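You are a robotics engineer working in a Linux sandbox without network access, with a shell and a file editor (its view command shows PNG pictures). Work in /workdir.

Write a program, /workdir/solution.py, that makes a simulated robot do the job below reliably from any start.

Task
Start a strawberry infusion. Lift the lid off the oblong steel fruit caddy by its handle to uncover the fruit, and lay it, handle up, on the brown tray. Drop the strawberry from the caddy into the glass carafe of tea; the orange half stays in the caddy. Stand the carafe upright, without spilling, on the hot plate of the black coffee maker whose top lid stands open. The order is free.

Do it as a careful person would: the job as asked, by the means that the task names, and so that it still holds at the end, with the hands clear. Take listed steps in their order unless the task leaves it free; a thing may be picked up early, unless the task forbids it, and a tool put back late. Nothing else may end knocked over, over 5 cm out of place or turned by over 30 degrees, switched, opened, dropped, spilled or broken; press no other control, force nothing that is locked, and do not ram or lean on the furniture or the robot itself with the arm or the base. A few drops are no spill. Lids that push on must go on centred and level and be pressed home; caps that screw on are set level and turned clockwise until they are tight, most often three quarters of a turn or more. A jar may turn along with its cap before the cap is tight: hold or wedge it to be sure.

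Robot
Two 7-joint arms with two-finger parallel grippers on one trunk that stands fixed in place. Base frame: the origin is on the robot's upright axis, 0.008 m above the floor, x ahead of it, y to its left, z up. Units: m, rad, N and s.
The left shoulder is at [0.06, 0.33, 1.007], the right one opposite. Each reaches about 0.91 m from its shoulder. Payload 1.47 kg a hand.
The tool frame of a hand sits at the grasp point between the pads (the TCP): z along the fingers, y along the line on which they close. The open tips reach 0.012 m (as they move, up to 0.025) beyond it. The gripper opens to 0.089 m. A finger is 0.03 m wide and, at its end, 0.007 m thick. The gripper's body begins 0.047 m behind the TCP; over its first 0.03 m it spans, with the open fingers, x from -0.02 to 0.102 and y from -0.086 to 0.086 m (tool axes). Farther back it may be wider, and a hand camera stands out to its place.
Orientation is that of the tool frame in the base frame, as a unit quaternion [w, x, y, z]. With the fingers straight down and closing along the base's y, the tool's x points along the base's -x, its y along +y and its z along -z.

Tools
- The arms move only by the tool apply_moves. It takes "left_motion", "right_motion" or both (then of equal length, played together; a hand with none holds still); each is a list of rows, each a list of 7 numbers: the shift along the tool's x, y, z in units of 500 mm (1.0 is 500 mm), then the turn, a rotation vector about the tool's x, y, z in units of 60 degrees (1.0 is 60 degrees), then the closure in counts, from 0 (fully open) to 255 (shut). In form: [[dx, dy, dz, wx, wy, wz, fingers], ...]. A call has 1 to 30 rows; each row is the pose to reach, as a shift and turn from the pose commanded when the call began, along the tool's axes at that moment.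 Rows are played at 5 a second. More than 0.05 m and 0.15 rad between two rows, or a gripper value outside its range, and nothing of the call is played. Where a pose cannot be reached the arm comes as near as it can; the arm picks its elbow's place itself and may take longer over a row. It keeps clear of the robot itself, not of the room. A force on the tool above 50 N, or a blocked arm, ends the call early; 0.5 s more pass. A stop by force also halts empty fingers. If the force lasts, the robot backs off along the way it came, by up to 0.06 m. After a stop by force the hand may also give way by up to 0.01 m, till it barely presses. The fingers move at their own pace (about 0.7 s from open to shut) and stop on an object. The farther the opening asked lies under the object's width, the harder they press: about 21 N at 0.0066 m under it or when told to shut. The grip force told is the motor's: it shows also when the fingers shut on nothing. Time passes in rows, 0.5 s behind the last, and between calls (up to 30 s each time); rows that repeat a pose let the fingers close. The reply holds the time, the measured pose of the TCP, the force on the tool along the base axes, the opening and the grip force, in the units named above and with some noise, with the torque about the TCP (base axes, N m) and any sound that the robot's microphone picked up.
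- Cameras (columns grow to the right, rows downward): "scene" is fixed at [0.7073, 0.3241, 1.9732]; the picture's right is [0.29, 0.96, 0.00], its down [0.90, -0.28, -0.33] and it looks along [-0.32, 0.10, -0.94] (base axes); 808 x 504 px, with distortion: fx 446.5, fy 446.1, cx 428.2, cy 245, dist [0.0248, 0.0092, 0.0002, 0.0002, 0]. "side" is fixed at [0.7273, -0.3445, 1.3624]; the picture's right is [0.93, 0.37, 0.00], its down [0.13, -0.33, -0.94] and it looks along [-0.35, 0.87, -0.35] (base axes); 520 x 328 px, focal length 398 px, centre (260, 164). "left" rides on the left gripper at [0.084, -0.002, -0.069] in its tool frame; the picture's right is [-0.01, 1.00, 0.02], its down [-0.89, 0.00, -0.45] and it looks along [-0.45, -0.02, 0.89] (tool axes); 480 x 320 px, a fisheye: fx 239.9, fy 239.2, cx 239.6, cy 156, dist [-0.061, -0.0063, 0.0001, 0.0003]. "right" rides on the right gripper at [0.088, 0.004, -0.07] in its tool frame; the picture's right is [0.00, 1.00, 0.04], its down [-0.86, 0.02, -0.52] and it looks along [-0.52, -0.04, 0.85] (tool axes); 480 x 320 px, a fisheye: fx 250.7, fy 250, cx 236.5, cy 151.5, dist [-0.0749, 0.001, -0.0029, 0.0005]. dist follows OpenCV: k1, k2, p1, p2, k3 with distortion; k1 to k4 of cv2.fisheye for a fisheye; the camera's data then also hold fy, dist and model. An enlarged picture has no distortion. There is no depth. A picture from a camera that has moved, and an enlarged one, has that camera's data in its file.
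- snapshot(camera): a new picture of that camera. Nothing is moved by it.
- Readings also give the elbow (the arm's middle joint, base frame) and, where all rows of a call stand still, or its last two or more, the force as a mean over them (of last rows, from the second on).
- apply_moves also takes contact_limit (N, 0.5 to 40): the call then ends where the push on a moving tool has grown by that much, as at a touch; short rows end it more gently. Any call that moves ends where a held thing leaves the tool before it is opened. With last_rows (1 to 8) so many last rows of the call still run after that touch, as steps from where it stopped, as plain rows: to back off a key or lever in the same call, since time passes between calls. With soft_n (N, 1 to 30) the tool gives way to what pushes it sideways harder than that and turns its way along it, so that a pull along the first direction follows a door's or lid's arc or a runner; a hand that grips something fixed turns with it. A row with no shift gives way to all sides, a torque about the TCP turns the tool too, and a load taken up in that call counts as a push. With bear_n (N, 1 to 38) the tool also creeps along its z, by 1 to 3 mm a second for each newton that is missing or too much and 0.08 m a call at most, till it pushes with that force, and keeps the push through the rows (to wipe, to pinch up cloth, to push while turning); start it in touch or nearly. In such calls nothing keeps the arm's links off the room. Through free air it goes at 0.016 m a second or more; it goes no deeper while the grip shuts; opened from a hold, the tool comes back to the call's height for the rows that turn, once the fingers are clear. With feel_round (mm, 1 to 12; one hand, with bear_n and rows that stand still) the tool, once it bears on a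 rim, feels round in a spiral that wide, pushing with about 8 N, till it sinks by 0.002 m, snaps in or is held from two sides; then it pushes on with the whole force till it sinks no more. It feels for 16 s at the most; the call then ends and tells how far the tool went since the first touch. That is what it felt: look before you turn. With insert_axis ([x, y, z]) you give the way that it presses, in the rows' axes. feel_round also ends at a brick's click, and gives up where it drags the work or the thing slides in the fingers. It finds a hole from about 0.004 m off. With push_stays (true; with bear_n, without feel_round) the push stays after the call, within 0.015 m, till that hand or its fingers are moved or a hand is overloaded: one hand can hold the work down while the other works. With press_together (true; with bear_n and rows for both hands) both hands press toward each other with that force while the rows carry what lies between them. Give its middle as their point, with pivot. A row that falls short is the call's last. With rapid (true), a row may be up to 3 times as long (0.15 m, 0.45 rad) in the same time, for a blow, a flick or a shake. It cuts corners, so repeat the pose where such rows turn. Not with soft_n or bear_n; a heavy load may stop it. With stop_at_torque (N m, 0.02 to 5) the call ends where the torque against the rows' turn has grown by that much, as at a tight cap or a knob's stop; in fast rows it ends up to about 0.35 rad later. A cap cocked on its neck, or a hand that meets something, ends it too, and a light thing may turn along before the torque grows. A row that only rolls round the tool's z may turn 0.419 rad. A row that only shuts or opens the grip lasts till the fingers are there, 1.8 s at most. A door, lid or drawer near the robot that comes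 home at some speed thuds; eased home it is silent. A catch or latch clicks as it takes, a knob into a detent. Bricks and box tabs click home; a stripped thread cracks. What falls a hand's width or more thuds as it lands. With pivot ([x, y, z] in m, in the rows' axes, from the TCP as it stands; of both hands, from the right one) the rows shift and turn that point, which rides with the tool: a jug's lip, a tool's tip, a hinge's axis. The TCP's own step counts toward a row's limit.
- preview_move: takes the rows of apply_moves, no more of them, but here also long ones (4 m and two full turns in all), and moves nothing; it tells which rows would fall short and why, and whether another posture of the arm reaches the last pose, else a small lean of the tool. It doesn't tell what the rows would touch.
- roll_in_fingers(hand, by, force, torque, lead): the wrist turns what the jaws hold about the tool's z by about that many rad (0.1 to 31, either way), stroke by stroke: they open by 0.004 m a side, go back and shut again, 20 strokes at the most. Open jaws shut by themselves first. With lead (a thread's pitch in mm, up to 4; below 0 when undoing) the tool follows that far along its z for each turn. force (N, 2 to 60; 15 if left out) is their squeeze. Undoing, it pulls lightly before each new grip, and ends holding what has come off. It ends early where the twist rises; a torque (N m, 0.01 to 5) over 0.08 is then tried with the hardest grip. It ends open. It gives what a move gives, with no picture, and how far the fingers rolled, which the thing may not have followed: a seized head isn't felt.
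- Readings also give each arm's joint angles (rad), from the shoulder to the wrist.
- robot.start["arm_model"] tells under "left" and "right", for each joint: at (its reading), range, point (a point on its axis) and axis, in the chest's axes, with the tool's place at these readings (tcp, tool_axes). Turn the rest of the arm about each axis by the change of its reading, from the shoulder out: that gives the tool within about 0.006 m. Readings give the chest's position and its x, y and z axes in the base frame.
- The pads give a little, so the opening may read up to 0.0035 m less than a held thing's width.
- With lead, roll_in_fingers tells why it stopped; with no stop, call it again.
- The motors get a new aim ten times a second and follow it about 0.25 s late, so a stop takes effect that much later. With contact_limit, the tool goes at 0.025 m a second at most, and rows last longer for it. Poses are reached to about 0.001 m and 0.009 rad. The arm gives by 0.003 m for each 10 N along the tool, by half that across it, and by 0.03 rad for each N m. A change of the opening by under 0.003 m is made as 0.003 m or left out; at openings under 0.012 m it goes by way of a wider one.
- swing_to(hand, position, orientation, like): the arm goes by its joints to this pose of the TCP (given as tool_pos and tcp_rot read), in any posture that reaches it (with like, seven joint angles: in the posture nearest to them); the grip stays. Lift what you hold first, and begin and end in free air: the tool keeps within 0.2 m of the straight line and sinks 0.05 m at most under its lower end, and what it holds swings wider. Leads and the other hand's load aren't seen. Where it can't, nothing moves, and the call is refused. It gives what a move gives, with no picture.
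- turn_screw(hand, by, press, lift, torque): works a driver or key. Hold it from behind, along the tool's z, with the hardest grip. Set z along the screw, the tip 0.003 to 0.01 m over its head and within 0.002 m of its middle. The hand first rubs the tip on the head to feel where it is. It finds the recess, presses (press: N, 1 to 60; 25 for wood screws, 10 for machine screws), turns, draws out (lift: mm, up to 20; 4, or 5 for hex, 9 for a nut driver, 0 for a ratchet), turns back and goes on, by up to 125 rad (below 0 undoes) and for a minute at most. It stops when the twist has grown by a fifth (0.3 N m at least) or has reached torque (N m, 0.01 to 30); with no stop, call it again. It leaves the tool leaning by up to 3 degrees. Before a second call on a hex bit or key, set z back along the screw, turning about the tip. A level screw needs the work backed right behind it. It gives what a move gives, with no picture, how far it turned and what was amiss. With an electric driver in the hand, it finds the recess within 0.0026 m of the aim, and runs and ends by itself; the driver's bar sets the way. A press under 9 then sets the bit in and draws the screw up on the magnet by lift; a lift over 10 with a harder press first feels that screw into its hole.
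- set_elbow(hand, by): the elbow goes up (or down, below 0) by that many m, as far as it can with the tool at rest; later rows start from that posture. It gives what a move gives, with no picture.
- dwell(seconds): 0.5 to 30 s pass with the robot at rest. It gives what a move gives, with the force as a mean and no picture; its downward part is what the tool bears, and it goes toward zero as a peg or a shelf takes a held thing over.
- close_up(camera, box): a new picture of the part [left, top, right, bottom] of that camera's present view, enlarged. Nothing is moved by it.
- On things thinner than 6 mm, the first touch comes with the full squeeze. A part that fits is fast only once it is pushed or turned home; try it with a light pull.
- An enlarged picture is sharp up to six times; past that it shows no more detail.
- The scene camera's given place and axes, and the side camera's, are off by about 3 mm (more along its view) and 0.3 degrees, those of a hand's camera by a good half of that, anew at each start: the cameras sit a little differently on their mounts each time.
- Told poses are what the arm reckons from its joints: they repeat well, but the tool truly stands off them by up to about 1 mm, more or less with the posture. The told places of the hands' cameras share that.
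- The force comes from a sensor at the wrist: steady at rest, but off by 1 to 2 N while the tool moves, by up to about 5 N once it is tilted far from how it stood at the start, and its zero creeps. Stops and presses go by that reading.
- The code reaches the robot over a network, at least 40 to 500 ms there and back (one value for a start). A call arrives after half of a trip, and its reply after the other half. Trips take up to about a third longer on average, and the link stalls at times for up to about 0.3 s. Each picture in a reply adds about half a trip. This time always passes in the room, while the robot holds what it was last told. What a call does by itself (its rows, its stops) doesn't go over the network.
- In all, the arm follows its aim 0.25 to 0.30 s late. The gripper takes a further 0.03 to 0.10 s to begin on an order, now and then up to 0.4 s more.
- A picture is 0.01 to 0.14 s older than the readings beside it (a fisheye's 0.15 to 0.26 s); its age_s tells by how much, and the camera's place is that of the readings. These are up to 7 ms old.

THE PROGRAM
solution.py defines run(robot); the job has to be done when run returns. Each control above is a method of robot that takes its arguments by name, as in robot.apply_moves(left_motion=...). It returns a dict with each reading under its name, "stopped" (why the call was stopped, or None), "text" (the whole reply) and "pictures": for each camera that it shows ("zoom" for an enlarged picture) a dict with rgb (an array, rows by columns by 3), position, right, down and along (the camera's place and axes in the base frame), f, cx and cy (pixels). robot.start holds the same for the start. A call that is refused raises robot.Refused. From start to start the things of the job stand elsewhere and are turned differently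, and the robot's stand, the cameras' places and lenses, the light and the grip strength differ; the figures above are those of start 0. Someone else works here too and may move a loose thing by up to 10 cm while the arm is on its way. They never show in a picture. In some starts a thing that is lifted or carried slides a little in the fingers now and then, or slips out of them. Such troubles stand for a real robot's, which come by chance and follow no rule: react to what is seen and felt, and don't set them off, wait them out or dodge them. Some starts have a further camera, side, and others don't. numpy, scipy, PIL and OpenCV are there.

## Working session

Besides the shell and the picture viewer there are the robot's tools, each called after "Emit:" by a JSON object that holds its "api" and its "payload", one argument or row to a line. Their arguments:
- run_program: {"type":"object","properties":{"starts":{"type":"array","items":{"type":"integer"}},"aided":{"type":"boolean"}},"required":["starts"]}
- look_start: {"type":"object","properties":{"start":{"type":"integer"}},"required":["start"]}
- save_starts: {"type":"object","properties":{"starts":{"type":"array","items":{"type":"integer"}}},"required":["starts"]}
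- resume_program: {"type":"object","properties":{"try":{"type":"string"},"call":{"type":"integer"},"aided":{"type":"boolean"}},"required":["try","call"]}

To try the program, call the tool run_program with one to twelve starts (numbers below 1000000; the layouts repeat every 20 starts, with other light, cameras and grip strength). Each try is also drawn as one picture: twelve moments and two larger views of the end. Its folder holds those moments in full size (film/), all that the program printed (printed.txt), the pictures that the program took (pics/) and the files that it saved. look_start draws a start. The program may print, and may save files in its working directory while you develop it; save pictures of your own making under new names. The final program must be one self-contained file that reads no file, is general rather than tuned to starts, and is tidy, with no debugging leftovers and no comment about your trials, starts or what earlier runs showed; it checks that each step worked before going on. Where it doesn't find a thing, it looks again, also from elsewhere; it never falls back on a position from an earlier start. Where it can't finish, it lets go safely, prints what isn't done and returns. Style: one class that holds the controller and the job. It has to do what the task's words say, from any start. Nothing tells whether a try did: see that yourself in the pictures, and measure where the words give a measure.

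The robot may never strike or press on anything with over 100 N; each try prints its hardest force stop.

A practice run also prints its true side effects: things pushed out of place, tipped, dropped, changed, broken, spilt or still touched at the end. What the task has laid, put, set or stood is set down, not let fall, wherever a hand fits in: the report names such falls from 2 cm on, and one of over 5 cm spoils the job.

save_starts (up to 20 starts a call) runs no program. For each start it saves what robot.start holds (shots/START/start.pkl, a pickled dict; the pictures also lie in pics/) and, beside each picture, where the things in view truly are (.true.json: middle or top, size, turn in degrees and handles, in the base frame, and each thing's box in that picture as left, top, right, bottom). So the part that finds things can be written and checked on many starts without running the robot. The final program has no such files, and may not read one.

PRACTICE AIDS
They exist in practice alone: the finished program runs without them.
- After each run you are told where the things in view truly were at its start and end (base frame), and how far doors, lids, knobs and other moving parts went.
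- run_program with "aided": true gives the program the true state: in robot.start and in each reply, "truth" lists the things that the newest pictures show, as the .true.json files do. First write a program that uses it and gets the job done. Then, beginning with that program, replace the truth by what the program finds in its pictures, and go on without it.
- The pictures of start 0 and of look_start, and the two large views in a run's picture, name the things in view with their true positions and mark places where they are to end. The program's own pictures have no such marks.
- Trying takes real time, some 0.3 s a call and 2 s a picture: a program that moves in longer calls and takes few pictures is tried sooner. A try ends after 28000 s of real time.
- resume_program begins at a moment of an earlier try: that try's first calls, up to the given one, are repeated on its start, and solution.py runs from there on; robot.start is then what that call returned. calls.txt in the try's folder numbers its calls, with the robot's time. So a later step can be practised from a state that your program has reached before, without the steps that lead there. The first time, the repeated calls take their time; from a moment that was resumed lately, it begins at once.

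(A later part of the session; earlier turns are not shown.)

Emit:
{"api": "run_program", "payload": {
  "starts": [3146,3167,3188,3209,3230,3251]
}}

```text
start 3146: the program ran to its end; ended at 327 s after 212 calls; force stops 0; side effects: none; picture: runs/073_start3146/film.png
truly, at the start (base frame, m): pan lid middle [0.448, 0.414, 0.972], turned 62.0 degrees; serving tray middle [0.706, 0.622, 0.865], turned 141.0 degrees; coffee carafe middle [0.054, 0.724, 0.923], turned 163.0 degrees; front coffee maker hot plate top [0.368, 0.846, 0.889], turned -48.0 degrees
truly, at the end (base frame, m): pan lid middle [0.705, 0.622, 0.883], turned 51.0 degrees; serving tray middle [0.706, 0.622, 0.865], turned 141.0 degrees; strawberry middle [0.372, 0.845, 0.909], turned 89.0 degrees; coffee carafe middle [0.363, 0.819, 0.957], turned 85.0 degrees; front coffee maker hot plate top [0.368, 0.846, 0.889], turned -48.0 degrees
truly, parts that move: middle coffee maker lid turns from 0 (shut) to 100 (open) degrees: -0 at the start, -0 to -0 on the way, -0 at the end; middle coffee maker switch turns from 0 (shut) to 44 (open) degrees: -0 at the start, -0 to -0 on the way, -0 at the end; front coffee maker switch turns from 0 (shut) to 44 (open) degrees: -0 at the start, -0 to -0 on the way, -0 at the end; front coffee maker lid turns from 0 (shut) to 100 (open) degrees: 100 at the start, 100 to 100 on the way, 100 at the end; microwave door turns from 0 (shut) to 95 (open) degrees: 0 at the start, 0 to 0 on the way, 0 at the end; microwave counter left sliding door slides from 0 (shut) to 354 (open) mm: 0 at the start, 0 to 0 on the way, 0 at the end; back coffee maker switch turns from 0 (shut) to 44 (open) degrees: -0 at the start, -0 to -0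 on the way, -0 at the end
The infusion is started.

start 3167: the program ran to its end; ended at 400 s after 260 calls; force stops 0; side effects: none; picture: runs/073_start3167/film.png
truly, at the start (base frame, m): pan lid middle [0.604, -0.123, 0.977], turned -9.0 degrees; serving tray middle [0.914, -0.195, 0.869], turned 88.0 degrees; coffee carafe middle [0.672, 0.191, 0.927], turned -25.0 degrees; front coffee maker hot plate top [0.886, 0.205, 0.894], turned -100.0 degrees; food pan middle [0.601, -0.126, 0.91], turned -9.0 degrees
truly, at the end (base frame, m): pan lid middle [0.885, -0.196, 0.887], turned -3.0 degrees; serving tray middle [0.914, -0.195, 0.869], turned 88.0 degrees; strawberry middle [0.899, 0.233, 0.915], turned -30.0 degrees; coffee carafe middle [0.862, 0.198, 0.961], turned 23.0 degrees; front coffee maker hot plate top [0.886, 0.205, 0.894], turned -100.0 degrees
truly, parts that move: front coffee maker switch turns from 0 (shut) to 44 (open) degrees: -0 at the start, -0 to -0 on the way, -0 at the end; middle coffee maker lid turns from 0 (shut) to 100 (open) degrees: -0 at the start, -0 to -0 on the way, -0 at the end; middle coffee maker switch turns from 0 (shut) to 44 (open) degrees: -0 at the start, -0 to -0 on the way, -0 at the end; front coffee maker lid turns from 0 (shut) to 100 (open) degrees: 100 at the start, 100 to 100 on the way, 100 at the end; back coffee maker lid turns from 0 (shut) to 100 (open) degrees: -0 at the start, -0 to -0 on the way, -0 at the end; microwave door turns from 0 (shut) to 95 (open) degrees: 0 at the start, 0 to 0 on the way, 0 at the end; microwave timer turns from 0 (shut) to 310 (open) degrees: 0 at the start, 0 to 0 on the way, 0 at the end; microwave counter left sliding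 door slides from 0 (shut) to 354 (open) mm: 0 at the start, 0 to 0 on the way, 0 at the end
The infusion is started.

start 3188: the program ran to its end; ended at 422 s after 252 calls; force stops 0; side effects: none; picture: runs/073_start3188/film.png
truly, at the start (base frame, m): pan lid middle [0.617, -0.174, 0.968], turned 7.0 degrees; serving tray middle [0.922, -0.191, 0.86], turned 90.0 degrees; coffee carafe middle [0.65, 0.226, 0.918], turned -77.0 degrees; front coffee maker hot plate top [0.889, 0.205, 0.885], turned -101.0 degrees
truly, at the end (base frame, m): pan lid middle [0.881, -0.196, 0.878], turned 0.0 degrees; serving tray middle [0.922, -0.191, 0.86], turned 90.0 degrees; strawberry middle [0.902, 0.205, 0.906], turned -49.0 degrees; coffee carafe middle [0.875, 0.227, 0.952], turned -57.0 degrees; front coffee maker hot plate top [0.889, 0.205, 0.885], turned -101.0 degrees
truly, parts that move: front coffee maker switch turns from 0 (shut) to 44 (open) degrees: -0 at the start, -0 to -0 on the way, -0 at the end; middle coffee maker lid turns from 0 (shut) to 100 (open) degrees: -0 at the start, -0 to -0 on the way, -0 at the end; middle coffee maker switch turns from 0 (shut) to 44 (open) degrees: -0 at the start, -0 to -0 on the way, -0 at the end; front coffee maker lid turns from 0 (shut) to 100 (open) degrees: 100 at the start, 100 to 100 on the way, 100 at the end; microwave door turns from 0 (shut) to 95 (open) degrees: 0 at the start, 0 to 0 on the way, 0 at the end; microwave timer turns from 0 (shut) to 310 (open) degrees: 0 at the start, 0 to 0 on the way, 0 at the end; microwave counter left sliding door slides from 0 (shut) to 354 (open) mm: 0 at the start, 0 to 0 on the way, 0 at the end
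The infusion is started.

start 3209: the program ran to its end; ended at 322 s after 199 calls; force stops 0; side effects: none; picture: runs/073_start3209/film.png
truly, at the start (base frame, m): pan lid middle [0.528, 0.377, 0.967], turned 52.0 degrees; serving tray middle [0.788, 0.56, 0.859], turned 134.0 degrees; coffee carafe middle [0.28, 0.729, 0.917], turned -118.0 degrees; front coffee maker hot plate top [0.481, 0.823, 0.884], turned -55.0 degrees
truly, at the end (base frame, m): pan lid middle [0.785, 0.558, 0.877], turned 43.0 degrees; serving tray middle [0.788, 0.56, 0.859], turned 134.0 degrees; strawberry middle [0.5, 0.81, 0.906], turned 178.0 degrees; coffee carafe middle [0.463, 0.84, 0.951], turned -55.0 degrees; front coffee maker hot plate top [0.481, 0.823, 0.884], turned -55.0 degrees
truly, parts that move: front coffee maker switch turns from 0 (shut) to 44 (open) degrees: -0 at the start, -0 to -0 on the way, -0 at the end; middle coffee maker lid turns from 0 (shut) to 100 (open) degrees: -0 at the start, -0 to -0 on the way, -0 at the end; middle coffee maker switch turns from 0 (shut) to 44 (open) degrees: -0 at the start, -0 to -0 on the way, -0 at the end; front coffee maker lid turns from 0 (shut) to 100 (open) degrees: 100 at the start, 100 to 100 on the way, 100 at the end; microwave door turns from 0 (shut) to 95 (open) degrees: 0 at the start, 0 to 0 on the way, 0 at the end; microwave counter left sliding door slides from 0 (shut) to 354 (open) mm: 0 at the start, 0 to 0 on the way, 0 at the end; back coffee maker switch turns from 0 (shut) to 44 (open) degrees: -0 at the start, -0 to -0 on the way, -0 at the end; back coffee maker lid turns from 0 (shut) to 100 (open) degrees: -0 at the start, -0 to -0 on the way, -0 at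 the end
The infusion is started.

start 3230: the program ran to its end; ended at 334 s after 204 calls; force stops 0; side effects: none; picture: runs/073_start3230/film.png
truly, at the start (base frame, m): pan lid middle [0.589, 0.234, 0.972], turned 17.0 degrees; serving tray middle [0.874, 0.189, 0.864], turned 93.0 degrees; coffee carafe middle [0.595, 0.61, 0.923], turned 95.0 degrees; front coffee maker hot plate top [0.803, 0.587, 0.889], turned -93.0 degrees
truly, at the end (base frame, m): pan lid middle [0.876, 0.192, 0.882], turned 3.0 degrees; serving tray middle [0.874, 0.189, 0.864], turned 93.0 degrees; strawberry middle [0.777, 0.581, 0.908], turned 66.0 degrees; coffee carafe middle [0.787, 0.57, 0.957], turned 51.0 degrees; front coffee maker hot plate top [0.803, 0.587, 0.889], turned -93.0 degrees
truly, parts that move: microwave door turns from 0 (shut) to 95 (open) degrees: 0 at the start, 0 to 0 on the way, 0 at the end; front coffee maker switch turns from 0 (shut) to 44 (open) degrees: -0 at the start, -0 to -0 on the way, -0 at the end; middle coffee maker lid turns from 0 (shut) to 100 (open) degrees: -0 at the start, -0 to -0 on the way, -0 at the end; middle coffee maker switch turns from 0 (shut) to 44 (open) degrees: -0 at the start, -0 to -0 on the way, -0 at the end; front coffee maker lid turns from 0 (shut) to 100 (open) degrees: 100 at the start, 100 to 100 on the way, 100 at the end; microwave counter left sliding door slides from 0 (shut) to 354 (open) mm: 0 at the start, 0 to 0 on the way, 0 at the end
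The infusion is started.

start 3251: the program ran to its end; ended at 528 s after 252 calls; force stops 0; side effects: none; picture: runs/073_start3251/film.png
truly, at the start (base frame, m): pan lid middle [0.589, -0.157, 0.985], turned -14.0 degrees; serving tray middle [0.877, -0.195, 0.878], turned 87.0 degrees; coffee carafe middle [0.611, 0.256, 0.936], turned -157.0 degrees; front coffee maker hot plate top [0.874, 0.205, 0.902], turned -102.0 degrees
truly, at the end (base frame, m): pan lid middle [0.874, -0.198, 0.896], turned -4.0 degrees; serving tray middle [0.877, -0.195, 0.878], turned 87.0 degrees; strawberry middle [0.907, 0.199, 0.924], turned -145.0 degrees; coffee carafe middle [0.854, 0.19, 0.97], turned 35.0 degrees; front coffee maker hot plate top [0.874, 0.205, 0.902], turned -102.0 degrees
truly, parts that move: front coffee maker switch turns from 0 (shut) to 44 (open) degrees: -0 at the start, -0 to -0 on the way, -0 at the end; middle coffee maker lid turns from 0 (shut) to 100 (open) degrees: -0 at the start, -0 to -0 on the way, -0 at the end; middle coffee maker switch turns from 0 (shut) to 44 (open) degrees: -0 at the start, -0 to -0 on the way, -0 at the end; front coffee maker lid turns from 0 (shut) to 100 (open) degrees: 100 at the start, 100 to 100 on the way, 100 at the end; microwave door turns from 0 (shut) to 95 (open) degrees: 0 at the start, 0 to 0 on the way, 0 at the end; microwave timer turns from 0 (shut) to 310 (open) degrees: 0 at the start, 0 to 0 on the way, 0 at the end; microwave counter left sliding door slides from 0 (shut) to 354 (open) mm: 0 at the start, 0 to 0 on the way, 0 at the end; back coffee maker switch turns from 0 (shut) to 44 (open) degrees: -0 at the start, -0 to -0 on the way, -0 at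 the end
The infusion is started.
```

Emit:
{"api": "run_program", "payload": {
  "starts": [47312,58233,61454,72675]
}}

```text
start 47312: the program ran to its end; ended at 308 s after 184 calls; force stops 0; side effects: none; picture: runs/074_start47312/film.png
truly, at the start (base frame, m): pan lid middle [0.602, -0.17, 0.973], turned -13.0 degrees; serving tray middle [0.88, -0.23, 0.865], turned 81.0 degrees; coffee carafe middle [0.673, 0.115, 0.923], turned -67.0 degrees; front coffee maker hot plate top [0.898, 0.174, 0.89], turned -104.0 degrees; food pan middle [0.604, -0.174, 0.906], turned -11.0 degrees
truly, at the end (base frame, m): pan lid middle [0.885, -0.236, 0.883], turned -10.0 degrees; serving tray middle [0.88, -0.23, 0.865], turned 81.0 degrees; strawberry middle [0.899, 0.152, 0.912], turned 24.0 degrees; coffee carafe middle [0.881, 0.192, 0.957], turned -54.0 degrees; front coffee maker hot plate top [0.898, 0.174, 0.89], turned -104.0 degrees
truly, parts that move: front coffee maker switch turns from 0 (shut) to 44 (open) degrees: -0 at the start, -0 to -0 on the way, -0 at the end; middle coffee maker lid turns from 0 (shut) to 100 (open) degrees: -0 at the start, -0 to -0 on the way, -0 at the end; middle coffee maker switch turns from 0 (shut) to 44 (open) degrees: -0 at the start, -0 to -0 on the way, -0 at the end; front coffee maker lid turns from 0 (shut) to 100 (open) degrees: 100 at the start, 100 to 100 on the way, 100 at the end; microwave door turns from 0 (shut) to 95 (open) degrees: 0 at the start, 0 to 0 on the way, 0 at the end; microwave timer turns from 0 (shut) to 310 (open) degrees: 0 at the start, 0 to 0 on the way, 0 at the end; microwave counter left sliding door slides from 0 (shut) to 354 (open)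 mm: 0 at the start, 0 to 0 on the way, 0 at the end
The infusion is started.

start 58233: the program ran to its end; ended at 348 s after 222 calls; force stops 0; side effects: none; picture: runs/074_start58233/film.png
truly, at the start (base frame, m): pan lid middle [0.623, -0.024, 0.967], turned 8.0 degrees; serving tray middle [0.896, -0.099, 0.859], turned 89.0 degrees; coffee carafe middle [0.655, 0.266, 0.917], turned -123.0 degrees; front coffee maker hot plate top [0.888, 0.315, 0.884], turned -100.0 degrees; food pan middle [0.619, -0.016, 0.9], turned 7.0 degrees
truly, at the end (base frame, m): pan lid middle [0.873, -0.099, 0.876], turned -3.0 degrees; serving tray middle [0.896, -0.099, 0.859], turned 89.0 degrees; strawberry middle [0.921, 0.296, 0.905], turned 103.0 degrees; coffee carafe middle [0.868, 0.299, 0.951], turned 36.0 degrees; front coffee maker hot plate top [0.888, 0.315, 0.884], turned -100.0 degrees
truly, parts that move: front coffee maker switch turns from 0 (shut) to 44 (open) degrees: -0 at the start, -0 to -0 on the way, -0 at the end; middle coffee maker lid turns from 0 (shut) to 100 (open) degrees: -0 at the start, -0 to -0 on the way, -0 at the end; middle coffee maker switch turns from 0 (shut) to 44 (open) degrees: -0 at the start, -0 to -0 on the way, -0 at the end; front coffee maker lid turns from 0 (shut) to 100 (open) degrees: 100 at the start, 100 to 100 on the way, 100 at the end; microwave door turns from 0 (shut) to 95 (open) degrees: 0 at the start, 0 to 0 on the way, 0 at the end; microwave timer turns from 0 (shut) to 310 (open) degrees: 0 at the start, 0 to 0 on the way, 0 at the end; microwave counter left sliding door slides from 0 (shut) to 354 (open) mm: 0 at the start, 0 to 0 on the way, 0 at the end
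The infusion is started.

start 61454: the program ran to its end; ended at 409 s after 208 calls; force stops 0; side effects: none; picture: runs/074_start61454/film.png
truly, at the start (base frame, m): pan lid middle [0.494, 0.434, 0.987], turned 45.0 degrees; serving tray middle [0.717, 0.634, 0.878], turned 136.0 degrees; coffee carafe middle [0.164, 0.694, 0.937], turned -112.0 degrees; front coffee maker hot plate top [0.369, 0.861, 0.904], turned -48.0 degrees
truly, at the end (base frame, m): pan lid middle [0.721, 0.629, 0.896], turned 46.0 degrees; serving tray middle [0.717, 0.634, 0.878], turned 136.0 degrees; strawberry middle [0.398, 0.867, 0.923], turned -155.0 degrees; coffee carafe middle [0.353, 0.881, 0.971], turned -53.0 degrees; front coffee maker hot plate top [0.369, 0.861, 0.904], turned -48.0 degrees
truly, parts that move: front coffee maker switch turns from 0 (shut) to 44 (open) degrees: -0 at the start, -0 to -0 on the way, -0 at the end; middle coffee maker lid turns from 0 (shut) to 100 (open) degrees: -0 at the start, -0 to -0 on the way, -0 at the end; middle coffee maker switch turns from 0 (shut) to 44 (open) degrees: -0 at the start, -0 to -0 on the way, -0 at the end; front coffee maker lid turns from 0 (shut) to 100 (open) degrees: 100 at the start, 100 to 100 on the way, 100 at the end; microwave door turns from 0 (shut) to 95 (open) degrees: 0 at the start, 0 to 0 on the way, 0 at the end; microwave counter left sliding door slides from 0 (shut) to 354 (open) mm: 0 at the start, 0 to 0 on the way, 0 at the end; back coffee maker switch turns from 0 (shut) to 44 (open) degrees: -0 at the start, -0 to -0 on the way, -0 at the end
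The infusion is started.

start 72675: the program ran to its end; ended at 406 s after 261 calls; force stops 0; side effects: none; picture: runs/074_start72675/film.png
truly, at the start (base frame, m): pan lid middle [0.598, -0.152, 0.977], turned -3.0 degrees; serving tray middle [0.902, -0.224, 0.87], turned 86.0 degrees; coffee carafe middle [0.657, 0.203, 0.927], turned -107.0 degrees; front coffee maker hot plate top [0.911, 0.175, 0.894], turned -103.0 degrees
truly, at the end (base frame, m): pan lid middle [0.892, -0.226, 0.887], turned -6.0 degrees; serving tray middle [0.902, -0.224, 0.87], turned 86.0 degrees; strawberry middle [0.89, 0.184, 0.913], turned -13.0 degrees; coffee carafe middle [0.888, 0.163, 0.961], turned 33.0 degrees; front coffee maker hot plate top [0.911, 0.175, 0.894], turned -103.0 degrees
truly, parts that move: front coffee maker switch turns from 0 (shut) to 44 (open) degrees: -0 at the start, -0 to -0 on the way, -0 at the end; middle coffee maker lid turns from 0 (shut) to 100 (open) degrees: -0 at the start, -0 to -0 on the way, -0 at the end; middle coffee maker switch turns from 0 (shut) to 44 (open) degrees: -0 at the start, -0 to -0 on the way, -0 at the end; front coffee maker lid turns from 0 (shut) to 100 (open) degrees: 100 at the start, 100 to 100 on the way, 100 at the end; microwave door turns from 0 (shut) to 95 (open) degrees: 0 at the start, 0 to 0 on the way, 0 at the end; microwave timer turns from 0 (shut) to 310 (open) degrees: 0 at the start, 0 to 0 on the way, 0 at the end; microwave counter left sliding door slides from 0 (shut) to 354 (open) mm: 0 at the start, 0 to 0 on the way, 0 at the end
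The infusion is started.
```

Emit:
{"api": "run_program", "payload": {
  "starts": [183896,294117,505338,916559]
}}

```text
start 183896: the program ran to its end; ended at 376 s after 215 calls; force stops 0; side effects: none; picture: runs/075_start183896/film.png
truly, at the start (base frame, m): pan lid middle [0.506, 0.394, 0.967], turned 58.0 degrees; serving tray middle [0.736, 0.612, 0.859], turned 135.0 degrees; coffee carafe middle [0.09, 0.721, 0.918], turned 25.0 degrees; front coffee maker hot plate top [0.404, 0.837, 0.884], turned -49.0 degrees
truly, at the end (base frame, m): pan lid middle [0.741, 0.608, 0.877], turned 45.0 degrees; serving tray middle [0.736, 0.612, 0.859], turned 135.0 degrees; strawberry middle [0.379, 0.847, 0.904], turned -68.0 degrees; coffee carafe middle [0.397, 0.812, 0.952], turned 73.0 degrees; front coffee maker hot plate top [0.404, 0.837, 0.884], turned -49.0 degrees
truly, parts that move: middle coffee maker lid turns from 0 (shut) to 100 (open) degrees: -0 at the start, -0 to -0 on the way, -0 at the end; middle coffee maker switch turns from 0 (shut) to 44 (open) degrees: -0 at the start, -0 to -0 on the way, -0 at the end; front coffee maker switch turns from 0 (shut) to 44 (open) degrees: -0 at the start, -0 to -0 on the way, -0 at the end; front coffee maker lid turns from 0 (shut) to 100 (open) degrees: 100 at the start, 100 to 100 on the way, 100 at the end; microwave door turns from 0 (shut) to 95 (open) degrees: 0 at the start, 0 to 0 on the way, 0 at the end; microwave counter left sliding door slides from 0 (shut) to 354 (open) mm: 0 at the start, 0 to 0 on the way, 0 at the end; back coffee maker switch turns from 0 (shut) to 44 (open) degrees: -0 at the start, -0 to -0 on the way, -0 at the end
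The infusion is started.

start 294117: the program ran to its end; ended at 261 s after 166 calls; force stops 0; side effects: none; picture: runs/075_start294117/film.png
truly, at the start (base frame, m): pan lid middle [0.39, 0.472, 0.981], turned 62.0 degrees; serving tray middle [0.642, 0.651, 0.874], turned 134.0 degrees; coffee carafe middle [0.212, 0.697, 0.932], turned -105.0 degrees; front coffee maker hot plate top [0.325, 0.902, 0.898], turned -53.0 degrees
truly, at the end (base frame, m): pan lid middle [0.643, 0.653, 0.892], turned 45.0 degrees; serving tray middle [0.642, 0.651, 0.874], turned 134.0 degrees; strawberry middle [0.335, 0.904, 0.918], turned 166.0 degrees; coffee carafe middle [0.308, 0.925, 0.966], turned -56.0 degrees; front coffee maker hot plate top [0.325, 0.902, 0.898], turned -53.0 degrees
truly, parts that move: front coffee maker switch turns from 0 (shut) to 44 (open) degrees: -0 at the start, -0 to -0 on the way, -0 at the end; middle coffee maker lid turns from 0 (shut) to 100 (open) degrees: -0 at the start, -0 to -0 on the way, -0 at the end; middle coffee maker switch turns from 0 (shut) to 44 (open) degrees: -0 at the start, -0 to -0 on the way, -0 at the end; front coffee maker lid turns from 0 (shut) to 100 (open) degrees: 100 at the start, 100 to 100 on the way, 100 at the end; microwave door turns from 0 (shut) to 95 (open) degrees: 0 at the start, 0 to 0 on the way, 0 at the end; microwave counter left sliding door slides from 0 (shut) to 354 (open) mm: 0 at the start, 0 to 0 on the way, 0 at the end; back coffee maker lid turns from 0 (shut) to 100 (open) degrees: -0 at the start, -0 to -0 on the way, -0 at the end
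The infusion is started.

start 505338: the program ran to its end; ended at 288 s after 186 calls; force stops 0; side effects: none; picture: runs/075_start505338/film.png
truly, at the start (base frame, m): pan lid middle [0.604, -0.146, 0.97], turned 11.0 degrees; serving tray middle [0.906, -0.187, 0.863], turned 87.0 degrees; coffee carafe middle [0.675, 0.148, 0.921], turned -170.0 degrees; front coffee maker hot plate top [0.891, 0.21, 0.887], turned -100.0 degrees
truly, at the end (base frame, m): pan lid middle [0.864, -0.188, 0.88], turned -4.0 degrees; serving tray middle [0.906, -0.187, 0.863], turned 87.0 degrees; strawberry middle [0.901, 0.208, 0.907], turned 57.0 degrees; coffee carafe middle [0.902, 0.233, 0.955], turned -119.0 degrees; front coffee maker hot plate top [0.891, 0.21, 0.887], turned -100.0 degrees
truly, parts that move: front coffee maker switch turns from 0 (shut) to 44 (open) degrees: -0 at the start, -0 to -0 on the way, -0 at the end; middle coffee maker lid turns from 0 (shut) to 100 (open) degrees: -0 at the start, -0 to -0 on the way, -0 at the end; middle coffee maker switch turns from 0 (shut) to 44 (open) degrees: -0 at the start, -0 to -0 on the way, -0 at the end; front coffee maker lid turns from 0 (shut) to 100 (open) degrees: 100 at the start, 100 to 100 on the way, 100 at the end; microwave door turns from 0 (shut) to 95 (open) degrees: 0 at the start, 0 to 0 on the way, 0 at the end; microwave timer turns from 0 (shut) to 310 (open) degrees: 0 at the start, 0 to 0 on the way, 0 at the end; microwave counter left sliding door slides from 0 (shut) to 354 (open) mm: 0 at the start, 0 to 0 on the way, 0 at the end; back coffee maker switch turns from 0 (shut) to 44 (open) degrees: -0 at the start, -0 to -0 on the way, -0 at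 the end
The infusion is started.

start 916559: the program ran to its end; ended at 269 s after 170 calls; force stops 0; side effects: none; picture: runs/075_start916559/film.png
truly, at the start (base frame, m): pan lid middle [0.499, 0.431, 0.977], turned 60.0 degrees; serving tray middle [0.718, 0.624, 0.87], turned 140.0 degrees; coffee carafe middle [0.1, 0.733, 0.927], turned 41.0 degrees; front coffee maker hot plate top [0.398, 0.865, 0.894], turned -49.0 degrees; food pan middle [0.495, 0.427, 0.91], turned 59.0 degrees
truly, at the end (base frame, m): pan lid middle [0.72, 0.617, 0.888], turned 49.0 degrees; serving tray middle [0.718, 0.624, 0.87], turned 140.0 degrees; strawberry middle [0.418, 0.865, 0.916], turned 134.0 degrees; coffee carafe middle [0.384, 0.841, 0.961], turned 60.0 degrees; front coffee maker hot plate top [0.398, 0.865, 0.894], turned -49.0 degrees
truly, parts that move: middle coffee maker switch turns from 0 (shut) to 44 (open) degrees: -0 at the start, -0 to -0 on the way, -0 at the end; middle coffee maker lid turns from 0 (shut) to 100 (open) degrees: -0 at the start, -0 to -0 on the way, -0 at the end; front coffee maker switch turns from 0 (shut) to 44 (open) degrees: -0 at the start, -0 to -0 on the way, -0 at the end; front coffee maker lid turns from 0 (shut) to 100 (open) degrees: 100 at the start, 100 to 100 on the way, 100 at the end; microwave door turns from 0 (shut) to 95 (open) degrees: 0 at the start, 0 to 0 on the way, 0 at the end; microwave counter left sliding door slides from 0 (shut) to 354 (open) mm: 0 at the start, 0 to 0 on the way, 0 at the end; back coffee maker switch turns from 0 (shut) to 44 (open) degrees: -0 at the start, -0 to -0 on the way, -0 at the end
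The infusion is started.
```

```bash
cd /workdir && cmp solution.py dev/final_v2.py && python3 - <<'E'
import cv2,glob,numpy as np
ims=[]
for d in sorted(glob.glob('runs/07[2-5]_*')):
    im=cv2.imread(d+'/film.png'); h,w=im.shape[:2]
    im=cv2.resize(im[int(h*.6):,:w//2],(480,300),interpolation=cv2.INTER_AREA)
    im=(255*(im/255.)**.75).astype(np.uint8)
    cv2.putText(im,d.split('start')[1],(4,16),0,.55,(0,255,255),2); ims.append(im)
cv2.imwrite('/tmp/ends.png',np.vstack([np.hstack(ims[i:i+4]) for i in range(0,20,4)]))
E
grep -h "MOVED" runs/*/trace.txt | grep -v -E "strawberry.*(\[0\.0[0-9]|0\.0[0-9]\])" | cut -c1-110 | head; grep -l "slipped" runs/*/printed.txt | tr '\n' ' '
```

```text
## MOVED 593.8 coffee carafe [ 31. -35.  -1.] -1.0 hands [0.09, 1.04]
## MOVED 595.8 coffee carafe [10. -9. -1.] -1.0 hands [0.17, 1.03]
    say('## MOVED',s.readings['time_s'],t['name'],(1000*np.subtract(t['centre'],o['centre'])).round(),t['yaw']
## MOVED 363.1 coffee carafe [ 7. -1. -6.] 2.0 hands [0.07, 0.93]
runs/017_start27/printed.txt runs/019_start34/printed.txt runs/032_start21/printed.txt runs/032_start25/printed.txt runs/032_start28/printed.txt runs/032_start36/printed.txt 
```

View /tmp/ends.png

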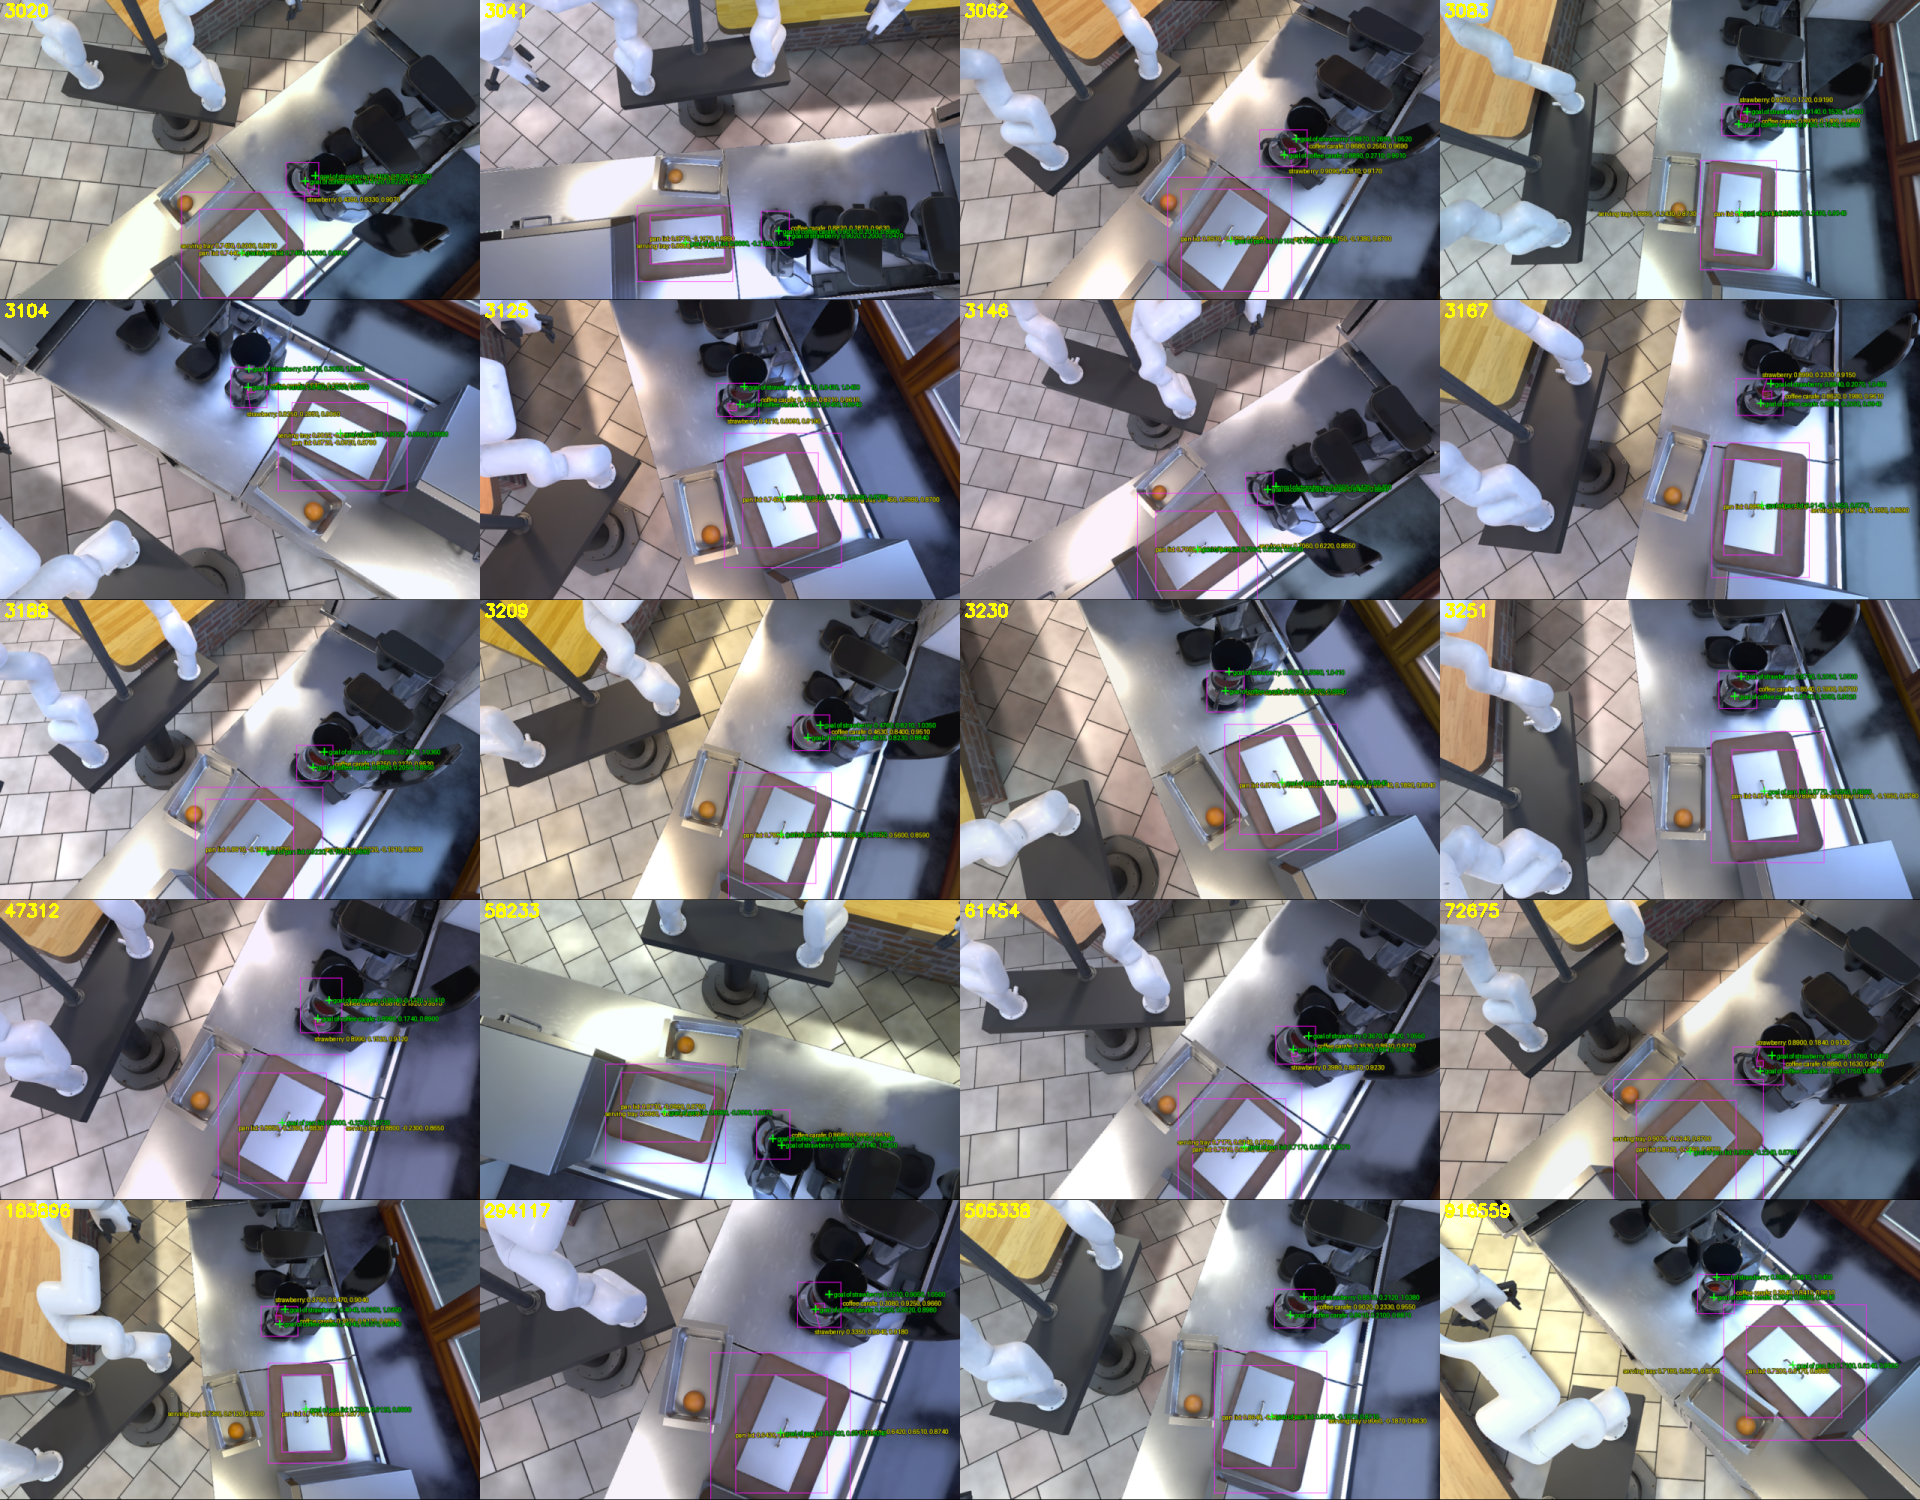

